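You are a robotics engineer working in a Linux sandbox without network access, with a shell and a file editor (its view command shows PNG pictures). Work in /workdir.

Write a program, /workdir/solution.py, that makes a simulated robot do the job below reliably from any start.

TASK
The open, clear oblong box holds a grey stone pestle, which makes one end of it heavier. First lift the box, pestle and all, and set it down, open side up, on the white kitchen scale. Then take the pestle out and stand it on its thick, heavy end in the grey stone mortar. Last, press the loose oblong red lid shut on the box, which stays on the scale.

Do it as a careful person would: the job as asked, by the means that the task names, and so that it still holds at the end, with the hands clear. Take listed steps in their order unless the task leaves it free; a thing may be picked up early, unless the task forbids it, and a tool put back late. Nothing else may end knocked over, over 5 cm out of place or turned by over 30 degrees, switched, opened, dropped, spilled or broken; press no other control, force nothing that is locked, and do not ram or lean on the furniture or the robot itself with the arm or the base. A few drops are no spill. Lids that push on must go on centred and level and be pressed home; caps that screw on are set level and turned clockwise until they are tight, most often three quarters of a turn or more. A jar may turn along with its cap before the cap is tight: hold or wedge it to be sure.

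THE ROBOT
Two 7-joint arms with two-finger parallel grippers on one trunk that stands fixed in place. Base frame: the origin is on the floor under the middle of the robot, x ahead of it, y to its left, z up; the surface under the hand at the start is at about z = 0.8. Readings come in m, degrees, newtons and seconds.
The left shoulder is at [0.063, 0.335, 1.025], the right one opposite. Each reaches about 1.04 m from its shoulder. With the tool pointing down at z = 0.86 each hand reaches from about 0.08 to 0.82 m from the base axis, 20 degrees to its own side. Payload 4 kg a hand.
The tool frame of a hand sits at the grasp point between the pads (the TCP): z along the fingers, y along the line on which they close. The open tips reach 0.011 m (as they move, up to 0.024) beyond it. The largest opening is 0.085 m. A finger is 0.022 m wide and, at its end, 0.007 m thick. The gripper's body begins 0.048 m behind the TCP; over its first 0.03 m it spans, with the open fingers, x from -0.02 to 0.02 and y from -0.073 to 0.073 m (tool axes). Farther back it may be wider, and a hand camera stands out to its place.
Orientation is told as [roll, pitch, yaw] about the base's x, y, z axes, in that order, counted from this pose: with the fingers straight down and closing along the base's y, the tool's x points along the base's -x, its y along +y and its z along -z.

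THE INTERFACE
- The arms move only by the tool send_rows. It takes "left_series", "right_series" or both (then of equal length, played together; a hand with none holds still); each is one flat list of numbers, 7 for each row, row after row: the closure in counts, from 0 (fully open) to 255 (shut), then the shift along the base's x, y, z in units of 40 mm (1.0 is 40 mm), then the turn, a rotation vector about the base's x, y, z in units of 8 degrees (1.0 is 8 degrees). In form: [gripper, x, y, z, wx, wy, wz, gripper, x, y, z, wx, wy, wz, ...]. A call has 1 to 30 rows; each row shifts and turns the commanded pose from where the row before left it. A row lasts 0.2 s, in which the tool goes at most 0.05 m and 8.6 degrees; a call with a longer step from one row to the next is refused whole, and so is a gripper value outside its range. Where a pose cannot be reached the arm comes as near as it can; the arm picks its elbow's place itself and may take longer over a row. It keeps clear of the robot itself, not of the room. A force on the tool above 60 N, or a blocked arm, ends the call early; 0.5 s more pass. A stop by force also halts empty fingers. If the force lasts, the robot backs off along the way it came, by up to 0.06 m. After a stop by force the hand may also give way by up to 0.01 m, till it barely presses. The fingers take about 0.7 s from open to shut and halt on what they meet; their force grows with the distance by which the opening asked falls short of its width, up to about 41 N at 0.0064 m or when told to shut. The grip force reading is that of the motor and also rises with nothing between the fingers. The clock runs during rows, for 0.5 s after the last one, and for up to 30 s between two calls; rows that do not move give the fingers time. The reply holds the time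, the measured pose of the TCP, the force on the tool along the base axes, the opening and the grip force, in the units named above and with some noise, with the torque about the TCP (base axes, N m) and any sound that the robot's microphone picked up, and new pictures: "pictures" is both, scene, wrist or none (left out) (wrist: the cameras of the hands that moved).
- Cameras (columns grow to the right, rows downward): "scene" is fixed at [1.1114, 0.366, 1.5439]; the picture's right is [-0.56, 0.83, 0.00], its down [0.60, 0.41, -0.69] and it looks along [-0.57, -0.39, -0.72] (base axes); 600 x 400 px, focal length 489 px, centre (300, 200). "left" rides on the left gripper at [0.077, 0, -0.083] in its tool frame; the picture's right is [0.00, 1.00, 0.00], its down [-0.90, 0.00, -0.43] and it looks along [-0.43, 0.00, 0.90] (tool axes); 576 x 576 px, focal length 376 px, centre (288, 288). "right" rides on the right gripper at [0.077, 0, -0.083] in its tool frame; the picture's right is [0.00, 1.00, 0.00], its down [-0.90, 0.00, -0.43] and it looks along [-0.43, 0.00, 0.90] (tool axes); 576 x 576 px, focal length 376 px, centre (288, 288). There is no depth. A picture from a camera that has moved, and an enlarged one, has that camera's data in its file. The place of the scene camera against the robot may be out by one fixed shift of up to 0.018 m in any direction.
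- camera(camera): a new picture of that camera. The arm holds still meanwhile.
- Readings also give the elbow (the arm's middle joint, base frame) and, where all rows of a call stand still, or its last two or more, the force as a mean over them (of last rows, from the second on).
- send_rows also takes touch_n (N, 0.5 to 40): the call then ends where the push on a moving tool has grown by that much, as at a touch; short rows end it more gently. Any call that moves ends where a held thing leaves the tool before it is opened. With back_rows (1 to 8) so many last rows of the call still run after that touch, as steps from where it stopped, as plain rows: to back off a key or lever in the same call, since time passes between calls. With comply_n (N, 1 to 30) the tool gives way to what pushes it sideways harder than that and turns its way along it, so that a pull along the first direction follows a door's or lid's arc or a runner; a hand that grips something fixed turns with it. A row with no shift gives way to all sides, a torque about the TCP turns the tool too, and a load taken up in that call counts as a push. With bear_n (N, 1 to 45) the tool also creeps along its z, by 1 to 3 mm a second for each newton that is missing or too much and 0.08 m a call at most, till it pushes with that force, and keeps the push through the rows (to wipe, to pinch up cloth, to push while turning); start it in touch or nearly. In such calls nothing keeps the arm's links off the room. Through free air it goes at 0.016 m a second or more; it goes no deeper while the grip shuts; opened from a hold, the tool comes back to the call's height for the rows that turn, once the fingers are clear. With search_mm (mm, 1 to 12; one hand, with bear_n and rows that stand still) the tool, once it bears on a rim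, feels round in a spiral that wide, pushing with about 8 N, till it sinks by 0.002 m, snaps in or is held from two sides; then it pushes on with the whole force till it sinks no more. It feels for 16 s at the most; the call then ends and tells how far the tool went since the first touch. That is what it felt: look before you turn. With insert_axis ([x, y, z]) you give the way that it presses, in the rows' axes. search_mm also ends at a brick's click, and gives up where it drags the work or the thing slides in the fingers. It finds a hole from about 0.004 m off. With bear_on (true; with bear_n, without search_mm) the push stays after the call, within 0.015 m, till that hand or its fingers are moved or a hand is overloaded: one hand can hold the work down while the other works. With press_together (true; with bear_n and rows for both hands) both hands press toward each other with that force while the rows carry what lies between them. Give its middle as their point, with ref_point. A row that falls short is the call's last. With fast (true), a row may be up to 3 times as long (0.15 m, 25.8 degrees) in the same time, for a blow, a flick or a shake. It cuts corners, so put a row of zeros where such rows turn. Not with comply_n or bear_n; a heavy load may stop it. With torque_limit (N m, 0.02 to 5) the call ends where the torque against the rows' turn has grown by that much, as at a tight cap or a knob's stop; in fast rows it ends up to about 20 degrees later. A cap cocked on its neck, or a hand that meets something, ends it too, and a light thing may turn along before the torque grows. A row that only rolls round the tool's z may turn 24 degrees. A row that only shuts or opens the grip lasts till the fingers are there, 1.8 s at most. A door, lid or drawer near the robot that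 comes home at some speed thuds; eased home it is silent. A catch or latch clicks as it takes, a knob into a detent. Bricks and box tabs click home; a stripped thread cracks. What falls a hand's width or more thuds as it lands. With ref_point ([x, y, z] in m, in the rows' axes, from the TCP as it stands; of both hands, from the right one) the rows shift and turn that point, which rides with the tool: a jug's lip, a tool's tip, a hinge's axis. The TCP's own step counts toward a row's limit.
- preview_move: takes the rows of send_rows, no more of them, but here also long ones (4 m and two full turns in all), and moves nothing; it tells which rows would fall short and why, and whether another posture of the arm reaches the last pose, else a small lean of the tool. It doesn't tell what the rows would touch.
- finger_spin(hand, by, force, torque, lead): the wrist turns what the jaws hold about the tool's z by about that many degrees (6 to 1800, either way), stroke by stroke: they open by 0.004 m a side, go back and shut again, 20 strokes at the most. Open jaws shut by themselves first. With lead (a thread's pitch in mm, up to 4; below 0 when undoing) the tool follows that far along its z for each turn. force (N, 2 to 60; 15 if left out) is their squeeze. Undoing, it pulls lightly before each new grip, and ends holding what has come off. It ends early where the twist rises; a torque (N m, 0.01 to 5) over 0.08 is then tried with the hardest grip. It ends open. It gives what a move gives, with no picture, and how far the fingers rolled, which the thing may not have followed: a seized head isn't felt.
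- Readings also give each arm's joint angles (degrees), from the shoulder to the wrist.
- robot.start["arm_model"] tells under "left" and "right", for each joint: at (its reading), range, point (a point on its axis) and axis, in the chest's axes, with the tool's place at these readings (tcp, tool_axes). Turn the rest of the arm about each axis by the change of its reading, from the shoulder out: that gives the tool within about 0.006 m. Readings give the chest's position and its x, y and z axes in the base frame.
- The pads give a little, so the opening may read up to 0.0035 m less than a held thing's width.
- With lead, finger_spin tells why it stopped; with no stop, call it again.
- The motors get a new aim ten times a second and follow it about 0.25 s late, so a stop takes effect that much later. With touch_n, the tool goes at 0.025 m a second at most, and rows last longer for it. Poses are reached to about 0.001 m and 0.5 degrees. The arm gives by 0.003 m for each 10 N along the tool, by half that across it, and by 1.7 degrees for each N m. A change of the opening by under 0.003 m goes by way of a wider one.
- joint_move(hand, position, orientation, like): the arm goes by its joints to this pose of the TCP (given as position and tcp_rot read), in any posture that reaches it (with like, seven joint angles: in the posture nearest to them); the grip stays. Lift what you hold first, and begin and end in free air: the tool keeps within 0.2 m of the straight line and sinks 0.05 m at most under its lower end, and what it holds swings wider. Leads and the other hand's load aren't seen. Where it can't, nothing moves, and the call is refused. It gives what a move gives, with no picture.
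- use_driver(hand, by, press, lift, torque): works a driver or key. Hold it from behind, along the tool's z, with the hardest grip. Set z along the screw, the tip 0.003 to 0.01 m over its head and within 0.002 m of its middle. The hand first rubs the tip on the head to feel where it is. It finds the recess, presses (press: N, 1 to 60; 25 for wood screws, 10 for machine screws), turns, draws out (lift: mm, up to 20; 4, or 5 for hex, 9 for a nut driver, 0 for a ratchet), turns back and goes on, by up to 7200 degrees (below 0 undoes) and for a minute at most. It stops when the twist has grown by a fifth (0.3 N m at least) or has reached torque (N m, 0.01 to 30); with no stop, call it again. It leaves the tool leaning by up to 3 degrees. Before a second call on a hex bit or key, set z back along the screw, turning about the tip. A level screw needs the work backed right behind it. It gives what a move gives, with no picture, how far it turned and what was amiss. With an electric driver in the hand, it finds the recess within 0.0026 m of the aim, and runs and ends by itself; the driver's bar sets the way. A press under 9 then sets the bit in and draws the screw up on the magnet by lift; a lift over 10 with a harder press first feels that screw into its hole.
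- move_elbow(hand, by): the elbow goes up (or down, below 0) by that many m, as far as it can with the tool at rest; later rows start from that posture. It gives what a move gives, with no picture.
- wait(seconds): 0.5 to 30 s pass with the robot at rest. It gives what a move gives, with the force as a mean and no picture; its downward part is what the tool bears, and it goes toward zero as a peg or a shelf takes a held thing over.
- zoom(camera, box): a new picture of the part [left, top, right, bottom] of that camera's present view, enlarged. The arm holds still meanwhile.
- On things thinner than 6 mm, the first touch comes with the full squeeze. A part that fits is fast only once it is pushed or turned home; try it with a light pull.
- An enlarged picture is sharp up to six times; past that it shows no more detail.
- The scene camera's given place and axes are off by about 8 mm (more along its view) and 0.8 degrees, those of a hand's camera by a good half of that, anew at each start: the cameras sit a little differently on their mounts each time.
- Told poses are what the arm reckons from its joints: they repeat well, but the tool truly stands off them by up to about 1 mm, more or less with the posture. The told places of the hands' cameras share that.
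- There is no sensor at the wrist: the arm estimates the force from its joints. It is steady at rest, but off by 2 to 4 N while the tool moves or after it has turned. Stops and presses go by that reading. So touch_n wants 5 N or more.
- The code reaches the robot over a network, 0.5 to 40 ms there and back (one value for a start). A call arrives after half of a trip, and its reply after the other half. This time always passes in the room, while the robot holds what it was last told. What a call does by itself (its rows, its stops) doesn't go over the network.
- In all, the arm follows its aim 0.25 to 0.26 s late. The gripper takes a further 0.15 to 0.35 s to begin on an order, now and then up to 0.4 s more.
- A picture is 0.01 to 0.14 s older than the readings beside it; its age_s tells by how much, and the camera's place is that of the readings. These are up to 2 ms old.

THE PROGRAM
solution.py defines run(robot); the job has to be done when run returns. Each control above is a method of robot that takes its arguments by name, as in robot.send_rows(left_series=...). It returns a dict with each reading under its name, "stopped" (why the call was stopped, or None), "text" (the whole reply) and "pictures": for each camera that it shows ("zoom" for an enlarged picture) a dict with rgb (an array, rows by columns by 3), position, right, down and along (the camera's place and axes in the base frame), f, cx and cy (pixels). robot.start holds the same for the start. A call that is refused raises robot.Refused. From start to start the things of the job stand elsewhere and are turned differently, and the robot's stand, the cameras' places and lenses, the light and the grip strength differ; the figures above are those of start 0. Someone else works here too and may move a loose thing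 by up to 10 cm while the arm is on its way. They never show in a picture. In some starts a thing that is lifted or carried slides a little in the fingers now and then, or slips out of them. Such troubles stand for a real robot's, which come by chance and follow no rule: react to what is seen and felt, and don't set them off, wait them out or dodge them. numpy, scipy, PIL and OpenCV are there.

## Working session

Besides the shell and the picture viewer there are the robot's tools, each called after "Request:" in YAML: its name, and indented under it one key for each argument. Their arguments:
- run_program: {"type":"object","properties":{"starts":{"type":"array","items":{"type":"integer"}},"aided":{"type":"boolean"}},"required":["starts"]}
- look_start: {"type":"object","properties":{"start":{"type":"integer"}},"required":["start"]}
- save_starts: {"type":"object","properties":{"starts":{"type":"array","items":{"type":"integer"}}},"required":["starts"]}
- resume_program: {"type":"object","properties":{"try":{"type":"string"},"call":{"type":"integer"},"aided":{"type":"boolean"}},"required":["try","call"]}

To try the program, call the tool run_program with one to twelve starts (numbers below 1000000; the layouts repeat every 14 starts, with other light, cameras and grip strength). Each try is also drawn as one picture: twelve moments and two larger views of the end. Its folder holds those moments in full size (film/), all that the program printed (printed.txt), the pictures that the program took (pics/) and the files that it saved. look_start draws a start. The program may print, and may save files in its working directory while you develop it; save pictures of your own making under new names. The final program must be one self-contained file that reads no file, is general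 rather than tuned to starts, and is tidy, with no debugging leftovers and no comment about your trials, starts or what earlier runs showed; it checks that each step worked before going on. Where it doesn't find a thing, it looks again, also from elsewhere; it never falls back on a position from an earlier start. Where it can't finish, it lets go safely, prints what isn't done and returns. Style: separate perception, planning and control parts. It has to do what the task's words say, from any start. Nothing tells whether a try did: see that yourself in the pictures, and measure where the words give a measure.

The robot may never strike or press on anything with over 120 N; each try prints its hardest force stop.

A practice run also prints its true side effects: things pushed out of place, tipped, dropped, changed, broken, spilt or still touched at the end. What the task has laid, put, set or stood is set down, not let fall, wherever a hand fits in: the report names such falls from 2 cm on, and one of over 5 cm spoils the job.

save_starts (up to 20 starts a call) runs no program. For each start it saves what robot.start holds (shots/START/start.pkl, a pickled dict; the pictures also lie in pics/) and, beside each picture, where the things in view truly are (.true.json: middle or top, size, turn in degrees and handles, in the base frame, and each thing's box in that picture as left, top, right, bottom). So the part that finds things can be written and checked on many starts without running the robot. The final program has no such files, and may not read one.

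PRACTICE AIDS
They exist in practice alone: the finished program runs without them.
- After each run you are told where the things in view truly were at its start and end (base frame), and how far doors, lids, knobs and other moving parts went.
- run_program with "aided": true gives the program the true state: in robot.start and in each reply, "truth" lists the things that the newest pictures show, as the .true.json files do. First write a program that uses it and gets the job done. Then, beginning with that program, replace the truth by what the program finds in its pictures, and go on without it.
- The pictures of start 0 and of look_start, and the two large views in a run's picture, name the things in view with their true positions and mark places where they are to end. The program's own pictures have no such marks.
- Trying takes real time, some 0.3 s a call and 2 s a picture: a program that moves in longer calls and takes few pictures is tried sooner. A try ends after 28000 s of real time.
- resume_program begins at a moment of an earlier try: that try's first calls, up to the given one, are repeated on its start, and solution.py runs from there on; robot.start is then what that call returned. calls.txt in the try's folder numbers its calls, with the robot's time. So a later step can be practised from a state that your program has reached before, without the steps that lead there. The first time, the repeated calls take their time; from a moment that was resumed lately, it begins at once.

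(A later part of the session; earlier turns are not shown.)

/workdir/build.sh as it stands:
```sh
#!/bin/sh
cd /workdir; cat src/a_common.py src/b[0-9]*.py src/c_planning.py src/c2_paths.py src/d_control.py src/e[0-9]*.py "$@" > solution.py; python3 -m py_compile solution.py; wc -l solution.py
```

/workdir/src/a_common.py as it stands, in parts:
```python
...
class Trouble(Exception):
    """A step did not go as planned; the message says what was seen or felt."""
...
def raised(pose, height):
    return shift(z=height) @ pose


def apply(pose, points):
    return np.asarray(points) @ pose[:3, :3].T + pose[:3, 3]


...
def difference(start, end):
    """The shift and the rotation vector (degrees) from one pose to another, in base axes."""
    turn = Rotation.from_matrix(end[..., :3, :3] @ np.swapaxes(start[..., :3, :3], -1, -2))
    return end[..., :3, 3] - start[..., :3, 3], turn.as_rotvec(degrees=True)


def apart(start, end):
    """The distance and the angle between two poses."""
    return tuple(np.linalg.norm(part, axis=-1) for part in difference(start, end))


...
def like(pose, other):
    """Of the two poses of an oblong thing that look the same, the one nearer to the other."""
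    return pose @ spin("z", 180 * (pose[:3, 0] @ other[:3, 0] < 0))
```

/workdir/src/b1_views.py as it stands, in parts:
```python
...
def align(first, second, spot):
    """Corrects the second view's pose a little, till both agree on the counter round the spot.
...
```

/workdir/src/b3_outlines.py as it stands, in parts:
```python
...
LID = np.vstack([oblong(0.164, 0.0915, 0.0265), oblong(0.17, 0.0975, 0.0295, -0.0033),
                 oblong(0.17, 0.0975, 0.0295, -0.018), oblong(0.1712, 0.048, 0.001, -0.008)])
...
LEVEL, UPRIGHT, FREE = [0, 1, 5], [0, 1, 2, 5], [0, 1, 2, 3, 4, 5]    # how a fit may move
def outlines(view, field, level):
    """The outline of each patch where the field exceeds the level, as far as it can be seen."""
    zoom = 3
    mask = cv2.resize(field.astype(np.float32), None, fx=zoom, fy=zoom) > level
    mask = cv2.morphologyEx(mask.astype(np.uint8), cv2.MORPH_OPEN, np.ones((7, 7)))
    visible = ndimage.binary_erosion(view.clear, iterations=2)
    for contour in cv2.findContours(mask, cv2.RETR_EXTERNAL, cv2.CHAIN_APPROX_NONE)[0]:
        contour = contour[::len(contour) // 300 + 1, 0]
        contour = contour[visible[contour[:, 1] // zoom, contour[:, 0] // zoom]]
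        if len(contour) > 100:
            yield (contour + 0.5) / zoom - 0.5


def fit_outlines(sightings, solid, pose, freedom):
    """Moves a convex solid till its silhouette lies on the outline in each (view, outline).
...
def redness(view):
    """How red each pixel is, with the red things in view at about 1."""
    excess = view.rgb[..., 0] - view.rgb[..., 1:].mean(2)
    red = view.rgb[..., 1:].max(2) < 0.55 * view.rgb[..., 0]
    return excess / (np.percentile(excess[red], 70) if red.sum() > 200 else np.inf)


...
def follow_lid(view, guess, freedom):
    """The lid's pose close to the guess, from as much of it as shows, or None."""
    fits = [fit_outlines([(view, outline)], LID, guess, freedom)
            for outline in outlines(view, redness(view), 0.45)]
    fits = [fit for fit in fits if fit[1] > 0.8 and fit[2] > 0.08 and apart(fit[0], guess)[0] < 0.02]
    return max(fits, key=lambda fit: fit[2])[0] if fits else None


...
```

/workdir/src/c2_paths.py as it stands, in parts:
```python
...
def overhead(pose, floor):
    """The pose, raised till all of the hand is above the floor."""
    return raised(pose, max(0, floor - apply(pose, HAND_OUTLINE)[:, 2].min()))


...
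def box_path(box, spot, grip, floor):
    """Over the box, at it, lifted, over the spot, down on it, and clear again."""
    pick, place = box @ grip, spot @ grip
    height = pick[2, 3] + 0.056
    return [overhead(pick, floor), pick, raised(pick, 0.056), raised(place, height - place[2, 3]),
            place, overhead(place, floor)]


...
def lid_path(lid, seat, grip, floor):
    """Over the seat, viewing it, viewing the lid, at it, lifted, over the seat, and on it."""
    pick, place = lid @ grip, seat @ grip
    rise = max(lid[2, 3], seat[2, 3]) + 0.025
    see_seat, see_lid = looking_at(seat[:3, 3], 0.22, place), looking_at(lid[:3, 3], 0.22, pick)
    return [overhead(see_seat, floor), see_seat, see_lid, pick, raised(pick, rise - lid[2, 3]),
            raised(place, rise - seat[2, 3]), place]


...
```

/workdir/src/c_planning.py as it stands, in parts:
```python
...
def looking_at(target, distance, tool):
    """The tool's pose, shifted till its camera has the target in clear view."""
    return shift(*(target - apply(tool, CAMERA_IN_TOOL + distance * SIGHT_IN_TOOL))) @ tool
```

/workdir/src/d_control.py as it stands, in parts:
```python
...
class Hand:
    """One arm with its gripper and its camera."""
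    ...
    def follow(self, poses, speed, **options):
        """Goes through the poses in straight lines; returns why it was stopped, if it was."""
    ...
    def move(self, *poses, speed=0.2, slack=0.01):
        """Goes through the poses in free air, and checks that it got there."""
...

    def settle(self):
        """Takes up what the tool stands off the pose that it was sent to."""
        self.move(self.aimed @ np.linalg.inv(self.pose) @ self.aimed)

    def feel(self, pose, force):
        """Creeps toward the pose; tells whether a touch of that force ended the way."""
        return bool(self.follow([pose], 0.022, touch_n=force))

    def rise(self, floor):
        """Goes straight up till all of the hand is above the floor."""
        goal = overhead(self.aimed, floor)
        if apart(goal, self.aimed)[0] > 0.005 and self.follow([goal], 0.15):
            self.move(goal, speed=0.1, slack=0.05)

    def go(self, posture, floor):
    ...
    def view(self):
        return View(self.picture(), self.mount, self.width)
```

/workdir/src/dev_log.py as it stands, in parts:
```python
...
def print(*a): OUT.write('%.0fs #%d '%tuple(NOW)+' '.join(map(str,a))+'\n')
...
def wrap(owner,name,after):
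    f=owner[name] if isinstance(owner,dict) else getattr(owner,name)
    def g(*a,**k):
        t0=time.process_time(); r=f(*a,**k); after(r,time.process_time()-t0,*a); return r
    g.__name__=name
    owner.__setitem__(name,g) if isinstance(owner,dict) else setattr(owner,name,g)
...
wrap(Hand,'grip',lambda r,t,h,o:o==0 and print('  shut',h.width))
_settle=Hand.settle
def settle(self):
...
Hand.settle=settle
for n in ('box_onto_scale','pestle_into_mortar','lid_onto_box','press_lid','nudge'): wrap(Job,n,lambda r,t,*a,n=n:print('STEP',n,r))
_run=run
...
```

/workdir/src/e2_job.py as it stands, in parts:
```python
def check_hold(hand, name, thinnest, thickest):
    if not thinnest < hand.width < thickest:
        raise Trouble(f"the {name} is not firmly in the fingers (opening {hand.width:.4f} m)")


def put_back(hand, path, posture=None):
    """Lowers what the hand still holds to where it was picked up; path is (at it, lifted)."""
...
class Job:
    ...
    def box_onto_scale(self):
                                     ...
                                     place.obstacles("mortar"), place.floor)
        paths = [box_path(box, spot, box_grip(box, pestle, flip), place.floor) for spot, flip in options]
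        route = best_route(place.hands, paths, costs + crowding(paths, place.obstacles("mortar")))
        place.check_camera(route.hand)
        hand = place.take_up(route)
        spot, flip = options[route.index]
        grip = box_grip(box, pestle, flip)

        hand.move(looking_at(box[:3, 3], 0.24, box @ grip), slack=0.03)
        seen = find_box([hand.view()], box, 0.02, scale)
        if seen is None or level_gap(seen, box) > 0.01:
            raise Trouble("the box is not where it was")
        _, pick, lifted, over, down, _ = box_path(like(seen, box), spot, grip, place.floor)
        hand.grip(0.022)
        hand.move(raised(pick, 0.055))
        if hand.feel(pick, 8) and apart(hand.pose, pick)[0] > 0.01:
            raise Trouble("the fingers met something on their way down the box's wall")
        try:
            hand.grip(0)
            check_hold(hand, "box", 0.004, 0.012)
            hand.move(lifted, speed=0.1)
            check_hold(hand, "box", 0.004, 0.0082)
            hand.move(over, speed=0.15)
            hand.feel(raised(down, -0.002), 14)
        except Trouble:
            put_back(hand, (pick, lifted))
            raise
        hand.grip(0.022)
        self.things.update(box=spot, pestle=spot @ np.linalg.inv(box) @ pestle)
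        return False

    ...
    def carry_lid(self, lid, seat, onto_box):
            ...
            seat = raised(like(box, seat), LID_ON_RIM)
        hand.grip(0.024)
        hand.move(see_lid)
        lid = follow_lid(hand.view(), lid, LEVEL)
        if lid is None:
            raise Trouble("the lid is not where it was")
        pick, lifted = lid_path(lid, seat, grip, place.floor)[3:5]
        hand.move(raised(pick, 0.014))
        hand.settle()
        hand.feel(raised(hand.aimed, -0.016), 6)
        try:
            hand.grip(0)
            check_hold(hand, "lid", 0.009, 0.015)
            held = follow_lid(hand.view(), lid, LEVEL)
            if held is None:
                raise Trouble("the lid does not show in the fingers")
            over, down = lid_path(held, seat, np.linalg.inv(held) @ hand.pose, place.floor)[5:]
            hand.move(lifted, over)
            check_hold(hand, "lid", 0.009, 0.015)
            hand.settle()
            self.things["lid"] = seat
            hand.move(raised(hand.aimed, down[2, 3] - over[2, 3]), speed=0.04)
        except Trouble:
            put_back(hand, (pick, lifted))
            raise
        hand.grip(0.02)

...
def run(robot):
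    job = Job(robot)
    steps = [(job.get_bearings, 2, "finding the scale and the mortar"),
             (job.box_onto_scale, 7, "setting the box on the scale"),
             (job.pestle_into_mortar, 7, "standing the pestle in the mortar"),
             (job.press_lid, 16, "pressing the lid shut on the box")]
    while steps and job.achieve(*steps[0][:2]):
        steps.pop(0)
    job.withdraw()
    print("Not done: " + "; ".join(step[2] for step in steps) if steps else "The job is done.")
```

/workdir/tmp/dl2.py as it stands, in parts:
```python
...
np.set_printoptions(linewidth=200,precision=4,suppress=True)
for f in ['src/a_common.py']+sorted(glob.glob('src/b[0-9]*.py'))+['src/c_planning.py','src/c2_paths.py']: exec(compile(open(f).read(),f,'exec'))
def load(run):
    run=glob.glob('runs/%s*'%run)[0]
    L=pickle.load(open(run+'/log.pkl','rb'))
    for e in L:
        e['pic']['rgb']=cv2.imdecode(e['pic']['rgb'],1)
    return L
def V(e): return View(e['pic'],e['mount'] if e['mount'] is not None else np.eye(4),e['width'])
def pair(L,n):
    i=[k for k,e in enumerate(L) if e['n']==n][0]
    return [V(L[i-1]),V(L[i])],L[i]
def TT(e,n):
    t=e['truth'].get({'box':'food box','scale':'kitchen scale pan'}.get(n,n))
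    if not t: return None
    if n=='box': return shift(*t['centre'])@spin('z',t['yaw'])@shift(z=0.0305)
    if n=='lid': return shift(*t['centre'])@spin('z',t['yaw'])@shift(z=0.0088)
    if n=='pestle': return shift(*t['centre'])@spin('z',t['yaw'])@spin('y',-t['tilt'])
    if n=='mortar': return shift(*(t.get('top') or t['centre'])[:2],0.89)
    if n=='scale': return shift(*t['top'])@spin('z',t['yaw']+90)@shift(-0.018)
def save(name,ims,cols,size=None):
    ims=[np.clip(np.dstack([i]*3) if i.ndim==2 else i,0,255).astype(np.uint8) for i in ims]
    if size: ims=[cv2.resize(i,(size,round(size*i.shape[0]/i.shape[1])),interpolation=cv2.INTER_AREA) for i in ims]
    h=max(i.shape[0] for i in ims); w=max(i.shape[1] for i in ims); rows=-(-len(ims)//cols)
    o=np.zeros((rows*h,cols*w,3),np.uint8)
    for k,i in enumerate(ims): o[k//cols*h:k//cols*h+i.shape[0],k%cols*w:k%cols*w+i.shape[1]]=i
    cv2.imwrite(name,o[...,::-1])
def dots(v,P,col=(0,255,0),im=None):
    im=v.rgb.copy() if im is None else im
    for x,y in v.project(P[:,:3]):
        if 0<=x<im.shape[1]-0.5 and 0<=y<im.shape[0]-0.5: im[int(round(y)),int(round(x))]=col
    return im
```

```bash
cd /workdir && python3 - <<'EOF'
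s=open('src/dev_log.py').read()
s=s.replace("_settle=Hand.settle","""def lag(what):
    def after(r,t,h,*a):
        d,an=difference(h.aimed,h.pose)
        if np.linalg.norm(d)>0.004 or np.linalg.norm(an)>2: print('  lag',what,h.side,(d*1e3).round(0),an.round(0),'at',h.aimed[:3,3],'q',h.posture,'want',a[0] if what=='hop' else '')
    return after
wrap(Hand,'hop',lag('hop')); wrap(Hand,'follow',lag('follow'))
_settle=Hand.settle""")
open('src/dev_log.py','w').write(s)
EOF
./build.sh src/dev_log.py
```

```text
1529 solution.py
```

Request:
run_program:
  starts: [200]
  aided: true

```text
start 200: the program ran to its end; ended at 1044 s after 668 calls; force stops 0; side effects: none; picture: runs/029_start200/film.png
truly, at the start (base frame, m): food box middle [0.717, 0.155, 0.83], turned -139.0 degrees; kitchen scale pan top [0.593, -0.055, 0.818], turned -135.0 degrees; pestle middle [0.717, 0.153, 0.843], turned -130.0 degrees; mortar top [0.994, -0.109, 0.824], turned 133.0 degrees; tongs middle [0.417, -0.184, 0.815], turned -43.0 degrees; kitchen scale tare button middle [0.48, -0.02, 0.819], slid to -0.0 (shut 0.0, open 0.002); soup spoon middle [0.605, -0.265, 0.809], turned -131.0 degrees; kitchen scale middle [0.58, -0.042, 0.809], turned -135.0 degrees; bean tub lid middle [0.781, -0.237, 0.897], turned -135.0 degrees; leaf shred middle [0.794, 0.319, 0.801]; leaf shred middle [0.8, 0.31, 0.801]; steel mixing bowl middle [0.693, -0.41, 0.845], turned -135.0 degrees; bean tub middle [0.781, -0.237, 0.85], turned -135.0 degrees
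truly, at the end (base frame, m): food box middle [0.59, -0.054, 0.848], turned -74.0 degrees; kitchen scale pan top [0.593, -0.055, 0.818], turned -135.0 degrees; pestle middle [0.985, -0.106, 0.899], turned -19.0 degrees; mortar top [0.994, -0.109, 0.824], turned 133.0 degrees; lid middle [0.823, 0.017, 0.818], turned -134.0 degrees; bean tub lid middle [0.781, -0.237, 0.897], turned -135.0 degrees; bean tub middle [0.781, -0.237, 0.85], turned -135.0 degrees; kitchen scale middle [0.58, -0.042, 0.809], turned -135.0 degrees; mortar middle [0.994, -0.109, 0.845], turned 133.0 degrees; starch tub lid middle [0.898, -0.332, 0.897], turned -135.0 degrees; starch tub middle [0.898, -0.332, 0.85], turned -135.0 degrees; soup spoon middle [0.605, -0.265, 0.809], turned -131.0 degrees; glass paste bowl middle [0.959, 0.222, 0.832], turned -135.0 degrees; bean paste lump middle [0.991, 0.205, 0.812]; bean paste lump middle [0.978, 0.241, 0.811]; steel mixing bowl middle [0.693, -0.41, 0.845], turned -135.0 degrees
truly, parts that move: kitchen scale tare button slides from 0 (shut) to 2 (open) mm: -0 at the start, -0 to -0 on the way, -0 at the end
1044s #667 Not done: pressing the lid shut on the box
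```

```bash
cd /workdir && grep -v route runs/029_start200/out.txt | cut -c1-260 | head -110
```

```text
20s #16 calibrate [ 0.9 -3.3 -3.7] [-0.56 -0.15  0.22] 0.7999 (2.4s)
28s #22 see scale [ 0.5792 -0.0427  0.8179] yaw -45.5 tilt 0.0  err [-1.1 -0.4 -0.1] -0.5 true tilt None  (0.2s)
36s #28 see mortar [ 0.9933 -0.1108  0.8899] yaw 0.0 tilt 0.0  err [-0.7 -1.8 -0.1] 0.0 true tilt None far (0.1s)
44s #34 see mortar [ 0.9936 -0.1093  0.8899] yaw 0.0 tilt 0.0  err [-0.4 -0.3 -0.1] 0.0 true tilt 0  (0.1s)
52s #40 see box [0.7176 0.1537 0.8606] yaw 39.7 tilt 0.0  err [ 0.6 -1.3  0.1] -1.3 true tilt 0 far (7.1s)
66s #46 see box [0.7163 0.1534 0.8606] yaw 40.2 tilt 0.0  err [-0.7 -1.6  0.1] -0.8 true tilt 0  (2.2s)
66s #46 see pestle [0.7164 0.1523 0.8434] yaw -130.4 tilt 18.4  err [-0.6 -0.7  0.4] -0.4 true tilt 18  (1.6s)
77s #52 see scale [ 0.579  -0.0426  0.8179] yaw -45.5 tilt 0.0  err [-1.3 -0.3 -0.1] -0.5 true tilt None  (0.1s)
105s #68 calibrate [ 1.8 -2.9  1. ] [ 0.08  0.29 -0.27] 0.7986 (2.7s)
115s #70   lag follow left [-33.  -0.   2.] [ 0. -0. -0.] at [0.7461 0.1786 1.0146] q [ 13.   64.7  -0.4   2.6   0.4 112.7 126.9] want 
115s #70 box_onto_scale: the left hand fell 0.033 m, 0 degrees short
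124s #76 see box [0.7165 0.1549 0.8606] yaw 41.3 tilt 0.0  err [-0.5 -0.1  0.1] 0.3 true tilt 0  (1.8s)
124s #76 see pestle [0.7167 0.1533 0.8419] yaw -129.5 tilt 18.6  err [-0.3  0.3 -1.1] 0.5 true tilt 18  (1.2s)
134s #82 see scale [ 0.579  -0.0422  0.8166] yaw -44.3 tilt 0.0  err [-1.2  0.  -1.4] 0.7 true tilt None  (0.0s)
143s #86 recheck box [0.7152 0.1547 0.8593] yaw 41.5 tilt 0.0  err [-1.8 -0.3 -1.2] 0.5 true tilt 0
151s #89   feel 8 False [-0.2  0.2  0. ] F [-0.6  0.  -0.3]
152s #90   shut 0.0067
159s #93   lag follow left [ 1. -1.  7.] [ 1. -1. -0.] at [ 0.5555 -0.0767  0.8683] q [  45.8   53.8   15.2   53.5  -11.7   73.5 -139.2] want 
159s #93   feel 14 False [ 0.6 -1.5  7.1] F [-1.9 -0.8  7.8]
161s #94 STEP box_onto_scale False
174s #103 see box [ 0.5903 -0.0548  0.8773] yaw 105.9 tilt 0.0  err [-0.7 -0.8 -1.2] -0.1 true tilt 0  (3.7s)
174s #103 see pestle [ 0.5922 -0.0553  0.8598] yaw -64.9 tilt 18.4  err [-0.8 -0.3 -1.2] -0.9 true tilt 18  (1.8s)
174s #103 STEP box_onto_scale True
186s #109 see mortar [ 0.9945 -0.1095  0.8886] yaw 0.0 tilt 0.0  err [ 0.5 -0.5 -1.4] 0.0 true tilt 0  (0.1s)
194s #115 see pestle [ 0.5923 -0.0555  0.8602] yaw -65.0 tilt 18.3  err [-0.7 -0.5 -0.8] -1.0 true tilt 18  (1.2s)
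205s #119   feel 8 False [0.3 0.1 1.1] F [2.7 1.2 3. ]
207s #120   shut 0.028
228s #127    stop send_rows row 23 (right hand): the force on the tool changed by as much as was asked; the commanded
228s #127   feel 9 True [ 0.   0.8 27.9] F [0.5 0.4 1.1]
233s #130 STEP pestle_into_mortar False
245s #139 see mortar [ 0.9943 -0.1093  0.8886] yaw 0.0 tilt 0.0  err [ 0.3 -0.3 -1.4] 0.0 true tilt 0  (0.1s)
245s #139 see pestle [ 0.9846 -0.1084  0.8982] yaw 36.7 tilt 87.6  err [-0.4 -2.4 -0.8] 55.7 true tilt 93  (1.1s)
245s #139 STEP pestle_into_mortar True
254s #145 see lid [0.8272 0.0208 0.8286] yaw 44.5 tilt 1.0  err [ 0.2 -0.2  1.8] -0.5 true tilt 0  (0.5s)
261s #151 see box [ 0.589  -0.054   0.8773] yaw 106.0 tilt 0.0  err [-1.  -0.  -1.2] 0.0 true tilt 0  (4.0s)
277s #159 recheck box [ 0.5881 -0.0532  0.8773] yaw 107.0 tilt 0.0  err [-1.9  0.8 -1.2] 1.0 true tilt 0
284s #163 follow lid [0.8268 0.0222 0.8256] yaw 45.9 tilt 0.0  err [-0.2  1.2 -1.2] 0.9 true tilt 0
287s #165   settle [ 0.2 -0.4  1. ] [-0.07  0.07  0.23] -> [-0.   0.1 -0.6] [-0.07  0.07 -0.27]
288s #166   feel 6 False [-0.4 -0.3  2.7] F [-1.8  1.4  4.5]
290s #167   shut 0.012
291s #169 follow lid NONE
291s #170   feel 9 False [0.2 0.2 0.4] F [ 0.3 -0.2  0.4]
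293s #171 press_lid: the lid does not show in the fingers
296s #172   lag follow left [ -2.   1. -24.] [-0. -0.  0.] at [ 0.766  -0.0289  1.0174] q [24.2 68.4 -4.9  2.4 -1.8 89.9 18.4] want 
303s #179 see lid [0.8263 0.0219 0.8269] yaw 45.7 tilt 1.5  err [-0.7  0.9  0.1] 0.7 true tilt 0  (0.4s)
312s #185 see box [ 0.5888 -0.0536  0.8773] yaw 107.0 tilt 0.0  err [-1.2  0.4 -1.2] 1.0 true tilt 0  (4.7s)
327s #192 recheck box [ 0.5883 -0.0535  0.8773] yaw 107.0 tilt 0.0  err [-1.7  0.5 -1.2] 1.0 true tilt 0
335s #196 follow lid [0.8267 0.0216 0.8256] yaw 46.1 tilt 0.0  err [-0.3  0.6 -1.2] 1.1 true tilt 0
338s #198   settle [ 0.3 -0.5  0.1] [ 0.28  0.15 -0.15] -> [-0.2  0.6 -0.1] [-0.41 -0.3   0.28]
339s #199   feel 6 False [-0.4 -0.1  1.7] F [-0.3 -0.5  4. ]
341s #200   shut 0.012
342s #202 follow lid NONE
342s #203   feel 9 False [-0.3  0.2  0.6] F [0.3 0.3 1.7]
344s #204 press_lid: the lid does not show in the fingers
347s #205   lag follow left [ -2.   0. -24.] [-0. -0.  0.] at [ 0.7661 -0.0297  1.0174] q [24.4 68.5 -1.7  2.2 -4.7 90.  18.3] want 
354s #212 see lid [0.8263 0.0208 0.8267] yaw 45.6 tilt 1.7  err [-0.7  0.8 -0.1] 0.6 true tilt 0  (0.3s)
362s #218 see box [ 0.589  -0.0538  0.8773] yaw 107.1 tilt 0.0  err [-1.   0.2 -1.2] 1.1 true tilt 0  (3.8s)
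376s #225 recheck box [ 0.5883 -0.0534  0.8773] yaw 106.9 tilt 0.0  err [-1.7  0.6 -1.2] 0.9 true tilt 0
385s #229 follow lid [0.8267 0.0203 0.8256] yaw 45.9 tilt 0.0  err [-0.3  0.3 -1.2] 0.9 true tilt 0
387s #231   settle [ 0.4  0.2 -0.2] [ 0.2  -0.06 -0.32] -> [-0.3  0.2  0.7] [-0.34 -0.09  0.24]
388s #232   feel 6 False [0.3 0.1 1.6] F [-0.1  0.1  3.1]
390s #233   shut 0.012
391s #235 follow lid NONE
392s #236   feel 9 False [0.  0.2 0.5] F [0.1 0.1 2.5]
393s #237 press_lid: the lid does not show in the fingers
396s #238   lag follow left [ -1.   1. -24.] [-0. -1.  0.] at [ 0.7659 -0.0308  1.0174] q [24.4 68.5 -4.2  2.2 -2.2 89.8 18.3] want 
404s #245 see lid [0.8283 0.0232 0.8269] yaw 45.4 tilt 1.5  err [-0.7  1.2  0.1] 0.4 true tilt 0  (0.3s)
412s #251 see box [ 0.5889 -0.0535  0.8773] yaw 107.0 tilt 0.0  err [-1.1  0.5 -1.2] 1.0 true tilt 0  (4.3s)
426s #258 recheck box [ 0.5884 -0.0534  0.8773] yaw 107.0 tilt 0.0  err [-1.6  0.6 -1.2] 1.0 true tilt 0
435s #262 follow lid [0.8288 0.0229 0.8256] yaw 45.7 tilt 0.0  err [-0.2  0.9 -1.2] 0.7 true tilt 0
437s #264   settle [-0.  -0.3 -0.3] [ 0.28  0.15 -0.17] -> [0.2 0.3 1. ] [-0.28 -0.15  0.26]
439s #265   feel 6 False [ 0.3 -0.6  1.4] F [-0.2  0.4  3.4]
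440s #266   shut 0.012
441s #268 follow lid NONE
442s #269   feel 9 False [ 0.6 -0.   0.3] F [ 0.5 -0.2  0.9]
443s #270 press_lid: the lid does not show in the fingers
446s #271   lag follow left [ -1.   0. -31.] [-0. -0.  0.] at [ 0.7678 -0.028   1.0174] q [24.1 69.1 -0.9  2.  -5.9 89.8 18.9] want 
454s #278 see lid [0.8284 0.0228 0.8269] yaw 45.5 tilt 1.6  err [-0.6  0.8  0.1] 0.5 true tilt 0  (0.3s)
462s #284 see box [ 0.5887 -0.0537  0.8773] yaw 107.0 tilt 0.0  err [-1.3  0.3 -1.2] 1.0 true tilt 0  (3.4s)
475s #291 recheck box [ 0.5882 -0.0534  0.8773] yaw 106.9 tilt 0.0  err [-1.8  0.6 -1.2] 0.9 true tilt 0
484s #295 follow lid [0.8285 0.0223 0.8256] yaw 45.8 tilt 0.0  err [-0.5  0.3 -1.2] 0.8 true tilt 0
486s #297   settle [-0.2 -0.4  0.3] [ 0.07 -0.07  0.13] -> [-0.2 -0.1  0.1] [-0.   -0.14  0.13]
488s #298   feel 6 False [-0.6 -0.5  2.1] F [ 0.6 -0.3  3.4]
489s #299   shut 0.012
490s #301 follow lid NONE
491s #302   feel 9 False [0.1 0.4 0.5] F [ 0.5 -0.1  0.7]
492s #303 press_lid: the lid does not show in the fingers
495s #304   lag follow left [ -2.   1. -24.] [-0. -0.  0.] at [ 0.7677 -0.0287  1.0174] q [24.2 68.7 -1.2  1.7 -5.5 90.3 18.7] want 
503s #311 see lid [0.8276 0.0217 0.8269] yaw 46.1 tilt 1.6  err [-0.4  0.7  0.1] 1.1 true tilt 0  (0.2s)
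511s #317 see box [ 0.5887 -0.0538  0.8773] yaw 107.0 tilt 0.0  err [-1.3  0.2 -1.2] 1.0 true tilt 0  (4.0s)
524s #324 recheck box [ 0.5884 -0.0534  0.8773] yaw 107.0 tilt 0.0  err [-1.6  0.6 -1.2] 1.0 true tilt 0
532s #328 follow lid [0.8277 0.0214 0.8256] yaw 46.4 tilt 0.0  err [-0.3  0.4 -1.2] 1.4 true tilt 0
534s #330   settle [0.6 0.3 0.3] [ 0.07  0.21 -0.24] -> [-1.1  0.1 -0.1] [-0.07 -0.35  0.26]
536s #331   feel 6 False [-0.   0.4  1.8] F [-0.9 -0.1  3.2]
537s #332   shut 0.012
538s #334 follow lid NONE
539s #335   feel 9 False [-0.3  0.4  0.2] F [0.  0.2 1.5]
540s #336 press_lid: the lid does not show in the fingers
544s #337   lag follow left [ -2.   2. -24.] [-0. -1.  0.] at [ 0.7674 -0.0302  1.0174] q [24.4 68.4 -2.1  2.4 -4.1 89.7 17.9] want 
551s #344 see lid [0.8273 0.0221 0.8268] yaw 46.2 tilt 1.6  err [-0.7  1.1 -0. ] 0.2 true tilt 0  (0.4s)
559s #350 see box [ 0.5888 -0.0538  0.8773] yaw 107.0 tilt 0.0  err [-1.2  0.2 -1.2] 1.0 true tilt 0  (3.3s)
572s #357 recheck box [ 0.5883 -0.0534  0.8773] yaw 107.0 tilt 0.0  err [-1.7  0.6 -1.2] 1.0 true tilt 0
579s #361 follow lid [0.8277 0.0215 0.8256] yaw 46.5 tilt 0.0  err [-0.3  0.5 -1.2] 0.5 true tilt 0
582s #363   settle [-0.1  0.  -0.1] [ 0.14  0.01 -0.1 ] -> [-0.1 -0.1  0.1] [ 0.07  0.07 -0.04]
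583s #364   feel 6 False [-0.  -0.3  1.7] F [ 0.8 -0.9  4.5]
584s #365   shut 0.012
585s #367 follow lid NONE
586s #368   feel 9 False [ 0.3 -0.4  0.7] F [ 0.6 -0.3  1.4]
588s #369 press_lid: the lid does not show in the fingers
590s #370   lag follow left [ -1.   1. -31.] [-0. -0. -0.] at [ 0.7675 -0.0302  1.0174] q [24.4 69.  -0.6  2.2 -5.7 89.5 18.1] want 
```

```bash
cd /workdir && cat > tmp/w5.py <<'EOF'
exec(open('tmp/dl2.py').read())
L=load('029'); ims=[]
E={e['n']:e for e in L}
for n in (159,163,169):
    e=E[n]; v=V(e); im=v.rgb.copy(); im[~v.clear]*=0.6
    if n>159:
        G=TT(e,'lid'); 
        for o in outlines(v,redness(v),0.45):
            f=fit_outlines([(v,o)],LID,G,LEVEL); print(n,len(o),f[1:],difference(G,f[0]))
            for x,y in o: im[int(y),int(x)]=(0,255,255)
        dots(v,apply(G,LID),im=im)
    ims.append(im)
save('tmp/o.png',ims,3)
EOF
python3 tmp/w5.py; grep -n route runs/029_start200/out.txt | sed -n '1,32p'
```

```text
163 276 (np.float64(1.0), np.float64(0.9627665459224009)) (array([-0.0006,  0.0015,  0.    ]), array([0.    , 0.    , 0.8145]))
1:0s #1   route right 2/80 cost 2.57 (0.7s)
2:0s #1   route right 8/12 cost 1.18 (0.1s)
3:0s #1   route left 3/8 cost 0.88 (0.0s)
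5:20s #16   route right 4/80 cost 0.11 (0.4s)
7:28s #22   route right 28/80 cost 0.86 (0.5s)
9:36s #28   route right 43/80 cost 0.30 (0.5s)
11:44s #34   route right 28/80 cost 0.78 (0.6s)
13:52s #40   route right 28/80 cost 0.59 (0.6s)
16:66s #46   route right 3/80 cost 0.09 (0.8s)
18:77s #52   route left 10/24 cost 3.43 (0.6s)
19:77s #52   route left 6/12 cost 2.72 (0.1s)
20:77s #52   route right 4/8 cost 0.54 (0.0s)
24:115s #70   route left 5/80 cost 0.45 (0.5s)
27:124s #76   route left 5/80 cost 0.05 (0.5s)
29:134s #82   route left 11/24 cost 3.04 (0.4s)
36:161s #94   route right 3/80 cost 0.45 (0.6s)
37:161s #94   route left 7/8 cost 0.62 (0.0s)
41:174s #103   route right 43/80 cost 0.27 (0.5s)
43:186s #109   route right 3/80 cost 0.11 (0.8s)
45:194s #115   route right 0/1 cost 1.93 (0.2s)
48:209s #121   route right 11/24 cost 1.44 (0.1s)
52:233s #130   route right 52/80 cost 0.47 (0.5s)
56:245s #139   route right 28/80 cost 0.76 (0.7s)
58:254s #145   route right 3/80 cost 0.07 (0.7s)
60:261s #151   route left 30/48 cost 3.69 (0.7s)
61:261s #151   route right 4/8 cost 0.53 (0.0s)
70:293s #171   route left 12/80 cost 0.58 (0.8s)
73:303s #179   route left 5/80 cost 0.15 (1.0s)
75:312s #185   route left 30/48 cost 3.30 (1.1s)
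84:344s #204   route left 12/80 cost 0.58 (0.8s)
87:354s #212   route left 5/80 cost 0.15 (0.8s)
89:362s #218   route left 30/48 cost 3.32 (0.8s)
```

View /workdir/tmp/o.png

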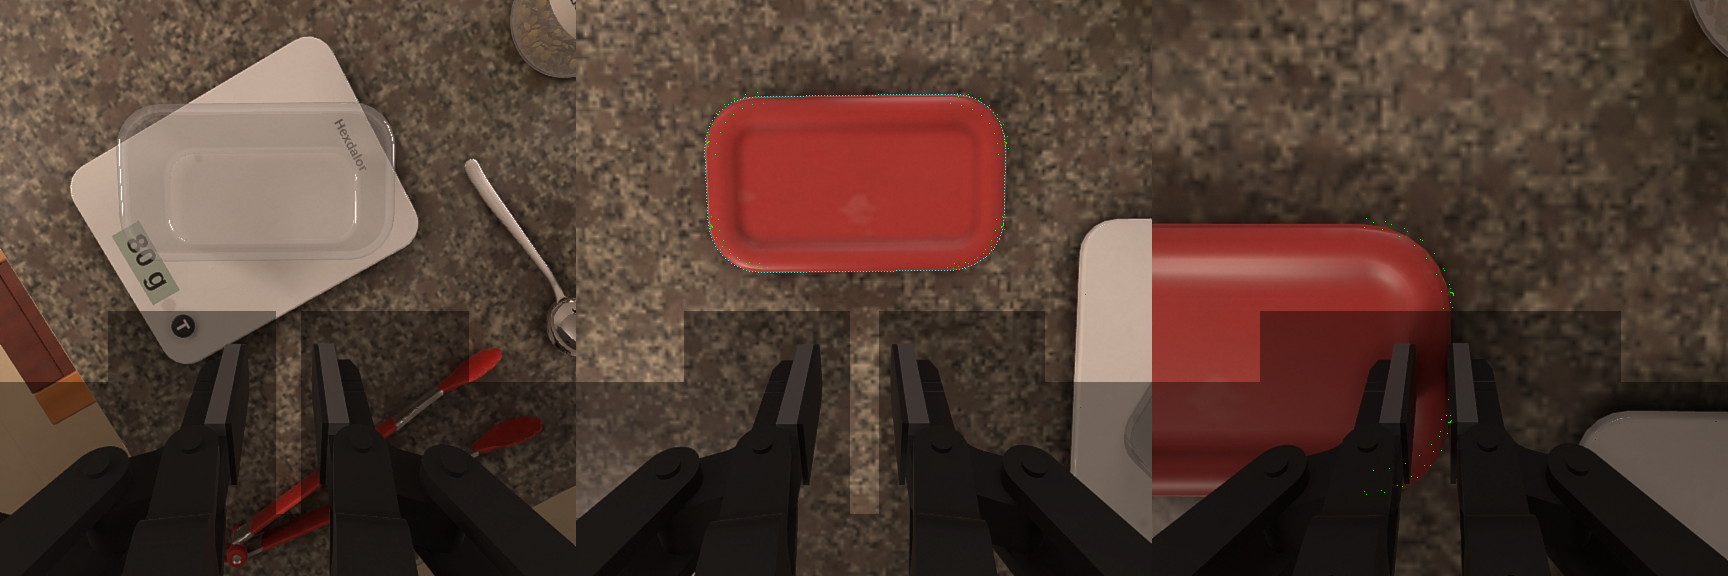

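```bash
cd /workdir
python3 - <<'EOF'
s=open('src/b3_outlines.py').read()
s=s.replace('''        contour = contour[::len(contour) // 300 + 1, 0]
        contour = contour[visible[contour[:, 1] // zoom, contour[:, 0] // zoom]]
        if len(contour) > 100:
            yield (contour + 0.5) / zoom - 0.5
''','''        contour = contour[visible[contour[..., 1] // zoom, contour[..., 0] // zoom]]
        if len(contour) > 100 * zoom / 2:
            yield (contour[::len(contour) // 300 + 1] + 0.5) / zoom - 0.5
''').replace("100 * zoom / 2","50 * zoom")
open('src/b3_outlines.py','w').write(s)
s=open('src/c2_paths.py').read()
s=s.replace('''    """Over the box, at it, lifted, over the spot, down on it, and clear again."""
    pick, place = box @ grip, spot @ grip
    height = pick[2, 3] + 0.056
    return [overhead(pick, floor), pick, raised(pick, 0.056), raised(place, height - place[2, 3]),
            place, overhead(place, floor)]
''','''    """Viewing the box, over it, at it, lifted, over the spot, down on it, and clear again."""
    pick, place = box @ grip, spot @ grip
    lifted = raised(pick, 0.056)
    return [overhead(looking_at(box[:3, 3], 0.24, pick), floor), lifted, pick, lifted,
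            raised(place, lifted[2, 3] - place[2, 3]), place, overhead(place, floor)]
''')
s=s.replace('''raised(place, rise - seat[2, 3]), place]''','''raised(place, rise - seat[2, 3]), place, overhead(place, floor)]''')
s=s.replace("viewing the lid, at it, lifted, over the seat, and on it.","viewing the lid, at it, lifted, over the seat, on it, and clear.")
open('src/c2_paths.py','w').write(s)
s=open('src/e2_job.py').read()
s=s.replace('''        hand.move(looking_at(box[:3, 3], 0.24, box @ grip), slack=0.03)
''','')
s=s.replace("_, pick, lifted, over, down, _ = box_path(like(seen, box), spot, grip, place.floor)","pick, lifted, over, down = box_path(like(seen, box), spot, grip, place.floor)[2:6]")
s=s.replace("hand.move(raised(pick, 0.055))","hand.move(lifted)")
s=s.replace('''        hand.settle()
        hand.feel(raised(hand.aimed, -0.016), 6)''','''        hand.feel(raised(pick, -0.002), 6)''')
s=s.replace('''            hand.settle()
            self.things["lid"] = seat
            hand.move(raised(hand.aimed, down[2, 3] - over[2, 3]), speed=0.04)''','''            self.things["lid"] = seat
            hand.move(down, speed=0.04)''').replace("place.floor)[5:]","place.floor)[5:7]")
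open('src/e2_job.py','w').write(s)
s=open('src/d_control.py').read()
a=s.index("    def settle(self)"); b=s.index("    def feel(")
s=s[:a]+s[b:]
s=s.replace('''        goal = overhead(self.aimed, floor)
        if apart(goal, self.aimed)[0] > 0.005 and self.follow([goal], 0.15):
            self.move(goal, speed=0.1, slack=0.05)
''','''        goal = overhead(self.aimed, floor)
        if apart(goal, self.aimed)[0] > 0.005 and self.follow([goal], 0.15):
            self.move(goal, speed=0.1, slack=0.05)
''')
open('src/d_control.py','w').write(s)
s=open('src/dev_log.py').read()
a=s.index("_settle=Hand.settle"); b=s.index("for n in ('box_onto")
s=s[:a]+s[b:]
open('src/dev_log.py','w').write(s)
EOF
python3 tmp/w5.py; cat src/dev_model.py | cut -c1-900; cat build.sh; sed -n '137,141p' runs/029_start200/calls.txt
```

```text
163 276 (np.float64(1.0), np.float64(0.9627665459224009)) (array([-0.0006,  0.0015,  0.    ]), array([0.    , 0.    , 0.8145]))
169 248 (np.float64(1.0), np.float64(0.2371296088260738)) (array([-0.0014,  0.0022,  0.    ]), array([0.    , 0.    , 1.0524]))

MODEL={'arm_model': {'left': {'at': [28.89, 28.11, 58.75, 81.82, -23.93, 83.34, -150.38], 'range': [[-175.0, 175.0], [-126.0, 126.0], [-175.0, 175.0], [2.0, 145.0], [-175.0, 175.0], [-117.0, 117.0], [-175.0, 175.0]], 'point': [[0.06, 0.33, -0.1284], [0.0626, 0.3347, 0.0], [0.1525, 0.2924, 0.1856], [0.2419, 0.2393, 0.3686], [0.4246, 0.3361, 0.3417], [0.5162, 0.3878, 0.3294], [0.5162, 0.3877, 0.1619]], 'axis': [[0.0, 0.0, -1.0], [0.4832, 0.8755, 0.0], [0.4125, -0.2277, 0.882], [-0.4096, 0.8185, 0.4028], [0.8641, 0.4897, -0.1165], [-0.4931, 0.87, 0.0], [-0.0004, -0.0002, -1.0]], 'slides': [False, False, False, False, False, False, False], 'tcp': [0.5161, 0.3876, 0.0199], 'tool_axes': [[-1.0, 0.0013, 0.0004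], [0.0013, 1.0, -0.0002], [-0.0004, -0.0002, -1.0]]}, 'right': {'at': [19.1, 21.97, -18.54, 78.54, 6.81, 80.53, 142.48], 'range': [[-175.0, 175.0], [-126.0, 126.0], [-175.0, 175.0], [2.0,
#!/bin/sh
cd /workdir; cat src/a_common.py src/b[0-9]*.py src/c_planning.py src/c2_paths.py src/d_control.py src/e[0-9]*.py "$@" > solution.py; python3 -m py_compile solution.py; wc -l solution.py
137 244.1 s send_rows
138 245.2 s wait
139 245.2 s camera
140 250.3 s joint_move
141 251.3 s wait
```

```bash
cd /workdir && python3 - <<'EOF'
s=open('src/e2_job.py').read()
a=s.index("        try:\n            hand.grip(0)\n            check_hold(hand, \"lid\""); b=s.index("        except Trouble:\n            put_back(hand, (pick, lifted))\n            raise\n        hand.grip(0.02)")
s=s[:a]+'''        loose = follow_lid(hand.view(), lid, LEVEL)
        try:
            hand.grip(0)
            check_hold(hand, "lid", 0.009, 0.015)
            held = follow_lid(hand.view(), lid, LEVEL)
            if loose is None or held is None:
                raise Trouble("the lid does not show in the fingers")
            grip = np.linalg.inv(held @ np.linalg.inv(loose) @ lid) @ hand.pose
            shown = np.linalg.inv(hand.pose) @ held
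            over, down = lid_path(lid, seat, grip, place.floor)[5:7]
            hand.move(lifted, over)
            check_hold(hand, "lid", 0.009, 0.015)
            hanging = follow_lid(hand.view(), hand.pose @ shown, LEVEL)
            if hanging is not None:
                print("   slide", np.linalg.inv(loose) @ held[:, 3] * 1e3, np.linalg.inv(hand.pose @ shown) @ hanging[:, 3] * 1e3, difference(hand.pose @ shown, hanging)[1])
            self.things["lid"] = seat
            hand.move(down, speed=0.04)
            hand.view()
'''+s[b:]
open('src/e2_job.py','w').write(s)
s=open('src/e2_job.py').read()
s=s.replace('(job.press_lid, 16,','(job.press_lid, 9,')
open('src/e2_job.py','w').write(s)
EOF
./build.sh src/dev_log.py
```

```text
1523 solution.py
```

Request:
run_program:
  starts: [201,202,203,204]
  aided: true

```text
start 201: the program ran to its end; ended at 474 s after 308 calls; force stops 0; side effects: food box/cap was dropped, not set down; picture: runs/030_start201/film.png
truly, at the start (base frame, m): food box middle [0.647, 0.225, 0.83], turned -139.0 degrees; kitchen scale pan top [0.522, 0.016, 0.818], turned -135.0 degrees; pestle middle [0.646, 0.224, 0.843], turned -130.0 degrees; mortar top [0.906, 0.042, 0.824], turned 125.0 degrees; tongs middle [0.347, -0.114, 0.815], turned -43.0 degrees; kitchen scale tare button middle [0.409, 0.05, 0.819], slid to -0.0 (shut 0.0, open 0.002); soup spoon middle [0.534, -0.194, 0.809], turned -131.0 degrees; kitchen scale middle [0.509, 0.028, 0.809], turned -135.0 degrees; leaf shred middle [0.724, 0.39, 0.801]; leaf shred middle [0.73, 0.381, 0.801]; bean tub lid middle [0.711, -0.166, 0.897], turned -135.0 degrees
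truly, at the end (base frame, m): food box middle [0.702, 0.064, 0.83], turned 43.0 degrees; kitchen scale pan top [0.522, 0.016, 0.818], turned -135.0 degrees; pestle middle [0.897, 0.04, 0.899], turned 11.0 degrees; mortar top [0.906, 0.042, 0.824], turned 125.0 degrees; lid middle [0.702, 0.064, 0.861], turned -137.0 degrees; kitchen scale middle [0.509, 0.028, 0.809], turned -135.0 degrees; bean tub lid middle [0.711, -0.166, 0.897], turned -135.0 degrees; kitchen scale tare button middle [0.409, 0.05, 0.819], slid to -0.0 (shut 0.0, open 0.002); bean tub middle [0.711, -0.166, 0.85], turned -135.0 degrees; mortar middle [0.906, 0.042, 0.845], turned 125.0 degrees; glass paste bowl middle [0.888, 0.293, 0.832], turned -135.0 degrees; leaf shred middle [0.73, 0.381, 0.801]; leaf shred middle [0.724, 0.39, 0.801]; soup spoon middle [0.534, -0.194, 0.809], turned -131.0 degrees; starch tub lid middle [0.827, -0.261, 0.897], turned -135.0 degrees; tongs middle [0.347, -0.114, 0.815], turned -43.0 degrees
truly, parts that move: kitchen scale tare button slides from 0 (shut) to 2 (open) mm: -0 at the start, -0 to -0 on the way, -0 at the end
474s #308 Not done: pressing the lid shut on the box

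start 202: the program ran to its end; ended at 507 s after 299 calls; force stops 0; side effects: none; picture: runs/030_start202/film.png
truly, at the start (base frame, m): food box middle [0.682, 0.19, 0.83], turned -139.0 degrees; kitchen scale pan top [0.557, -0.02, 0.818], turned -135.0 degrees; pestle middle [0.682, 0.188, 0.843], turned -130.0 degrees; mortar top [0.912, -0.14, 0.824], turned 31.0 degrees; tongs middle [0.382, -0.149, 0.815], turned -43.0 degrees; kitchen scale tare button middle [0.445, 0.015, 0.819], slid to -0.0 (shut 0.0, open 0.002); soup spoon middle [0.569, -0.23, 0.809], turned -131.0 degrees; kitchen scale middle [0.544, -0.007, 0.809], turned -135.0 degrees; bean tub lid middle [0.746, -0.202, 0.897], turned -135.0 degrees; bean tub middle [0.746, -0.202, 0.85], turned -135.0 degrees; steel mixing bowl middle [0.658, -0.375, 0.845], turned -135.0 degrees
truly, at the end (base frame, m): food box middle [0.566, -0.013, 0.848], turned -45.0 degrees; kitchen scale pan top [0.557, -0.02, 0.818], turned -135.0 degrees; pestle middle [0.9, -0.132, 0.899], turned -34.0 degrees; mortar top [0.912, -0.14, 0.824], turned 31.0 degrees; lid middle [0.566, -0.013, 0.877], turned 135.0 degrees; kitchen scale middle [0.545, -0.007, 0.809], turned -135.0 degrees; kitchen scale tare button middle [0.445, 0.015, 0.819], slid to -0.0 (shut 0.0, open 0.002); bean tub lid middle [0.746, -0.202, 0.897], turned -135.0 degrees; tongs middle [0.382, -0.149, 0.815], turned -43.0 degrees; bean tub middle [0.746, -0.202, 0.85], turned -135.0 degrees; soup spoon middle [0.569, -0.23, 0.809], turned -131.0 degrees; mortar middle [0.912, -0.14, 0.845], turned 31.0 degrees; steel mixing bowl middle [0.658, -0.375, 0.845], turned -135.0 degrees; starch tub lid middle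 [0.863, -0.297, 0.897], turned -135.0 degrees
truly, parts that move: kitchen scale tare button slides from 0 (shut) to 2 (open) mm: -0 at the start, -0 to -0 on the way, -0 at the end
507s #298 Not done: pressing the lid shut on the box

start 203: the program ran to its end; ended at 450 s after 268 calls; force stops 0; side effects: none; picture: runs/030_start203/film.png
truly, at the start (base frame, m): food box middle [0.717, 0.225, 0.83], turned -139.0 degrees; kitchen scale pan top [0.593, 0.016, 0.818], turned -135.0 degrees; pestle middle [0.717, 0.224, 0.843], turned -130.0 degrees; mortar top [0.977, 0.023, 0.824], turned 165.0 degrees; tongs middle [0.417, -0.114, 0.815], turned -43.0 degrees; kitchen scale tare button middle [0.48, 0.05, 0.819], slid to -0.0 (shut 0.0, open 0.002); soup spoon middle [0.605, -0.194, 0.809], turned -131.0 degrees; kitchen scale middle [0.58, 0.028, 0.809], turned -135.0 degrees; bean tub lid middle [0.781, -0.166, 0.897], turned -135.0 degrees; steel mixing bowl middle [0.693, -0.339, 0.845], turned -135.0 degrees; bean tub middle [0.781, -0.166, 0.85], turned -135.0 degrees; leaf shred middle [0.795, 0.389, 0.801]; leaf shred middle [0.8, 0.381, 0.801]
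truly, at the end (base frame, m): food box middle [0.6, 0.01, 0.848], turned -75.0 degrees; pestle middle [0.963, 0.027, 0.899], turned -26.0 degrees; mortar top [0.977, 0.023, 0.824], turned 165.0 degrees; lid middle [0.6, 0.01, 0.877], turned -75.0 degrees; kitchen scale middle [0.58, 0.028, 0.809], turned -135.0 degrees; kitchen scale tare button middle [0.48, 0.05, 0.819], slid to -0.0 (shut 0.0, open 0.002); bean tub lid middle [0.781, -0.166, 0.897], turned -135.0 degrees; tongs middle [0.417, -0.114, 0.815], turned -43.0 degrees; soup spoon middle [0.605, -0.194, 0.809], turned -131.0 degrees; mortar middle [0.977, 0.023, 0.845], turned 165.0 degrees
truly, parts that move: kitchen scale tare button slides from 0 (shut) to 2 (open) mm: -0 at the start, -0 to -0 on the way, -0 at the end
450s #268 Not done: pressing the lid shut on the box

start 204: the program ran to its end; ended at 227 s after 120 calls; force stops 0; side effects: pestle is still touched; picture: runs/030_start204/film.png
truly, at the start (base frame, m): food box middle [0.682, 0.261, 0.83], turned -139.0 degrees; kitchen scale pan top [0.557, 0.051, 0.818], turned -135.0 degrees; pestle middle [0.682, 0.259, 0.843], turned -130.0 degrees; mortar top [0.993, -0.138, 0.824], turned 175.0 degrees; tongs middle [0.382, -0.078, 0.815], turned -43.0 degrees; soup spoon middle [0.569, -0.159, 0.809], turned -131.0 degrees; kitchen scale tare button middle [0.445, 0.086, 0.819], slid to -0.0 (shut 0.0, open 0.002); kitchen scale middle [0.544, 0.064, 0.809], turned -135.0 degrees; bean tub lid middle [0.746, -0.131, 0.897], turned -135.0 degrees; steel mixing bowl middle [0.658, -0.304, 0.845], turned -135.0 degrees; bean tub middle [0.746, -0.131, 0.85], turned -135.0 degrees; leaf shred middle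 [0.759, 0.425, 0.801]; leaf shred middle [0.765, 0.416, 0.801]
truly, at the end (base frame, m): food box middle [0.557, 0.053, 0.848], turned -104.0 degrees; kitchen scale pan top [0.557, 0.051, 0.818], turned -135.0 degrees; pestle middle [0.93, -0.106, 0.907], turned -30.0 degrees; mortar top [0.965, -0.126, 0.824], turned 175.0 degrees; mortar middle [0.965, -0.126, 0.845], turned 175.0 degrees; starch tub lid middle [0.863, -0.226, 0.897], turned -135.0 degrees; starch tub middle [0.863, -0.226, 0.85], turned -135.0 degrees; bean tub lid middle [0.746, -0.131, 0.897], turned -135.0 degrees; bean tub middle [0.746, -0.131, 0.85], turned -135.0 degrees; lid middle [0.792, 0.127, 0.818], turned -135.0 degrees; steel mixing bowl middle [0.658, -0.304, 0.845], turned -135.0 degrees; soup spoon middle [0.569, -0.159, 0.809], turned -131.0 degrees; banana leaf middle [1.24, 0.158, 0.808], its own corners [[1.27, 0.314, 0.819], [1.084, 0.1, 0.821], [1.204, -0.005, 0.821], [1.39, 0.209, 0.82]], 76% lying open; kitchen scale middle [0.544, 0.064, 0.809], turned -135.0 degrees; glass paste bowl middle [0.923, 0.328, 0.832], turned -135.0 degrees
truly, parts that move: kitchen scale tare button slides from 0 (shut) to 2 (open) mm: -0 at the start, -0 to -0 on the way, -0 at the end
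227s #120 Not done: standing the pestle in the mortar; pressing the lid shut on the box
```

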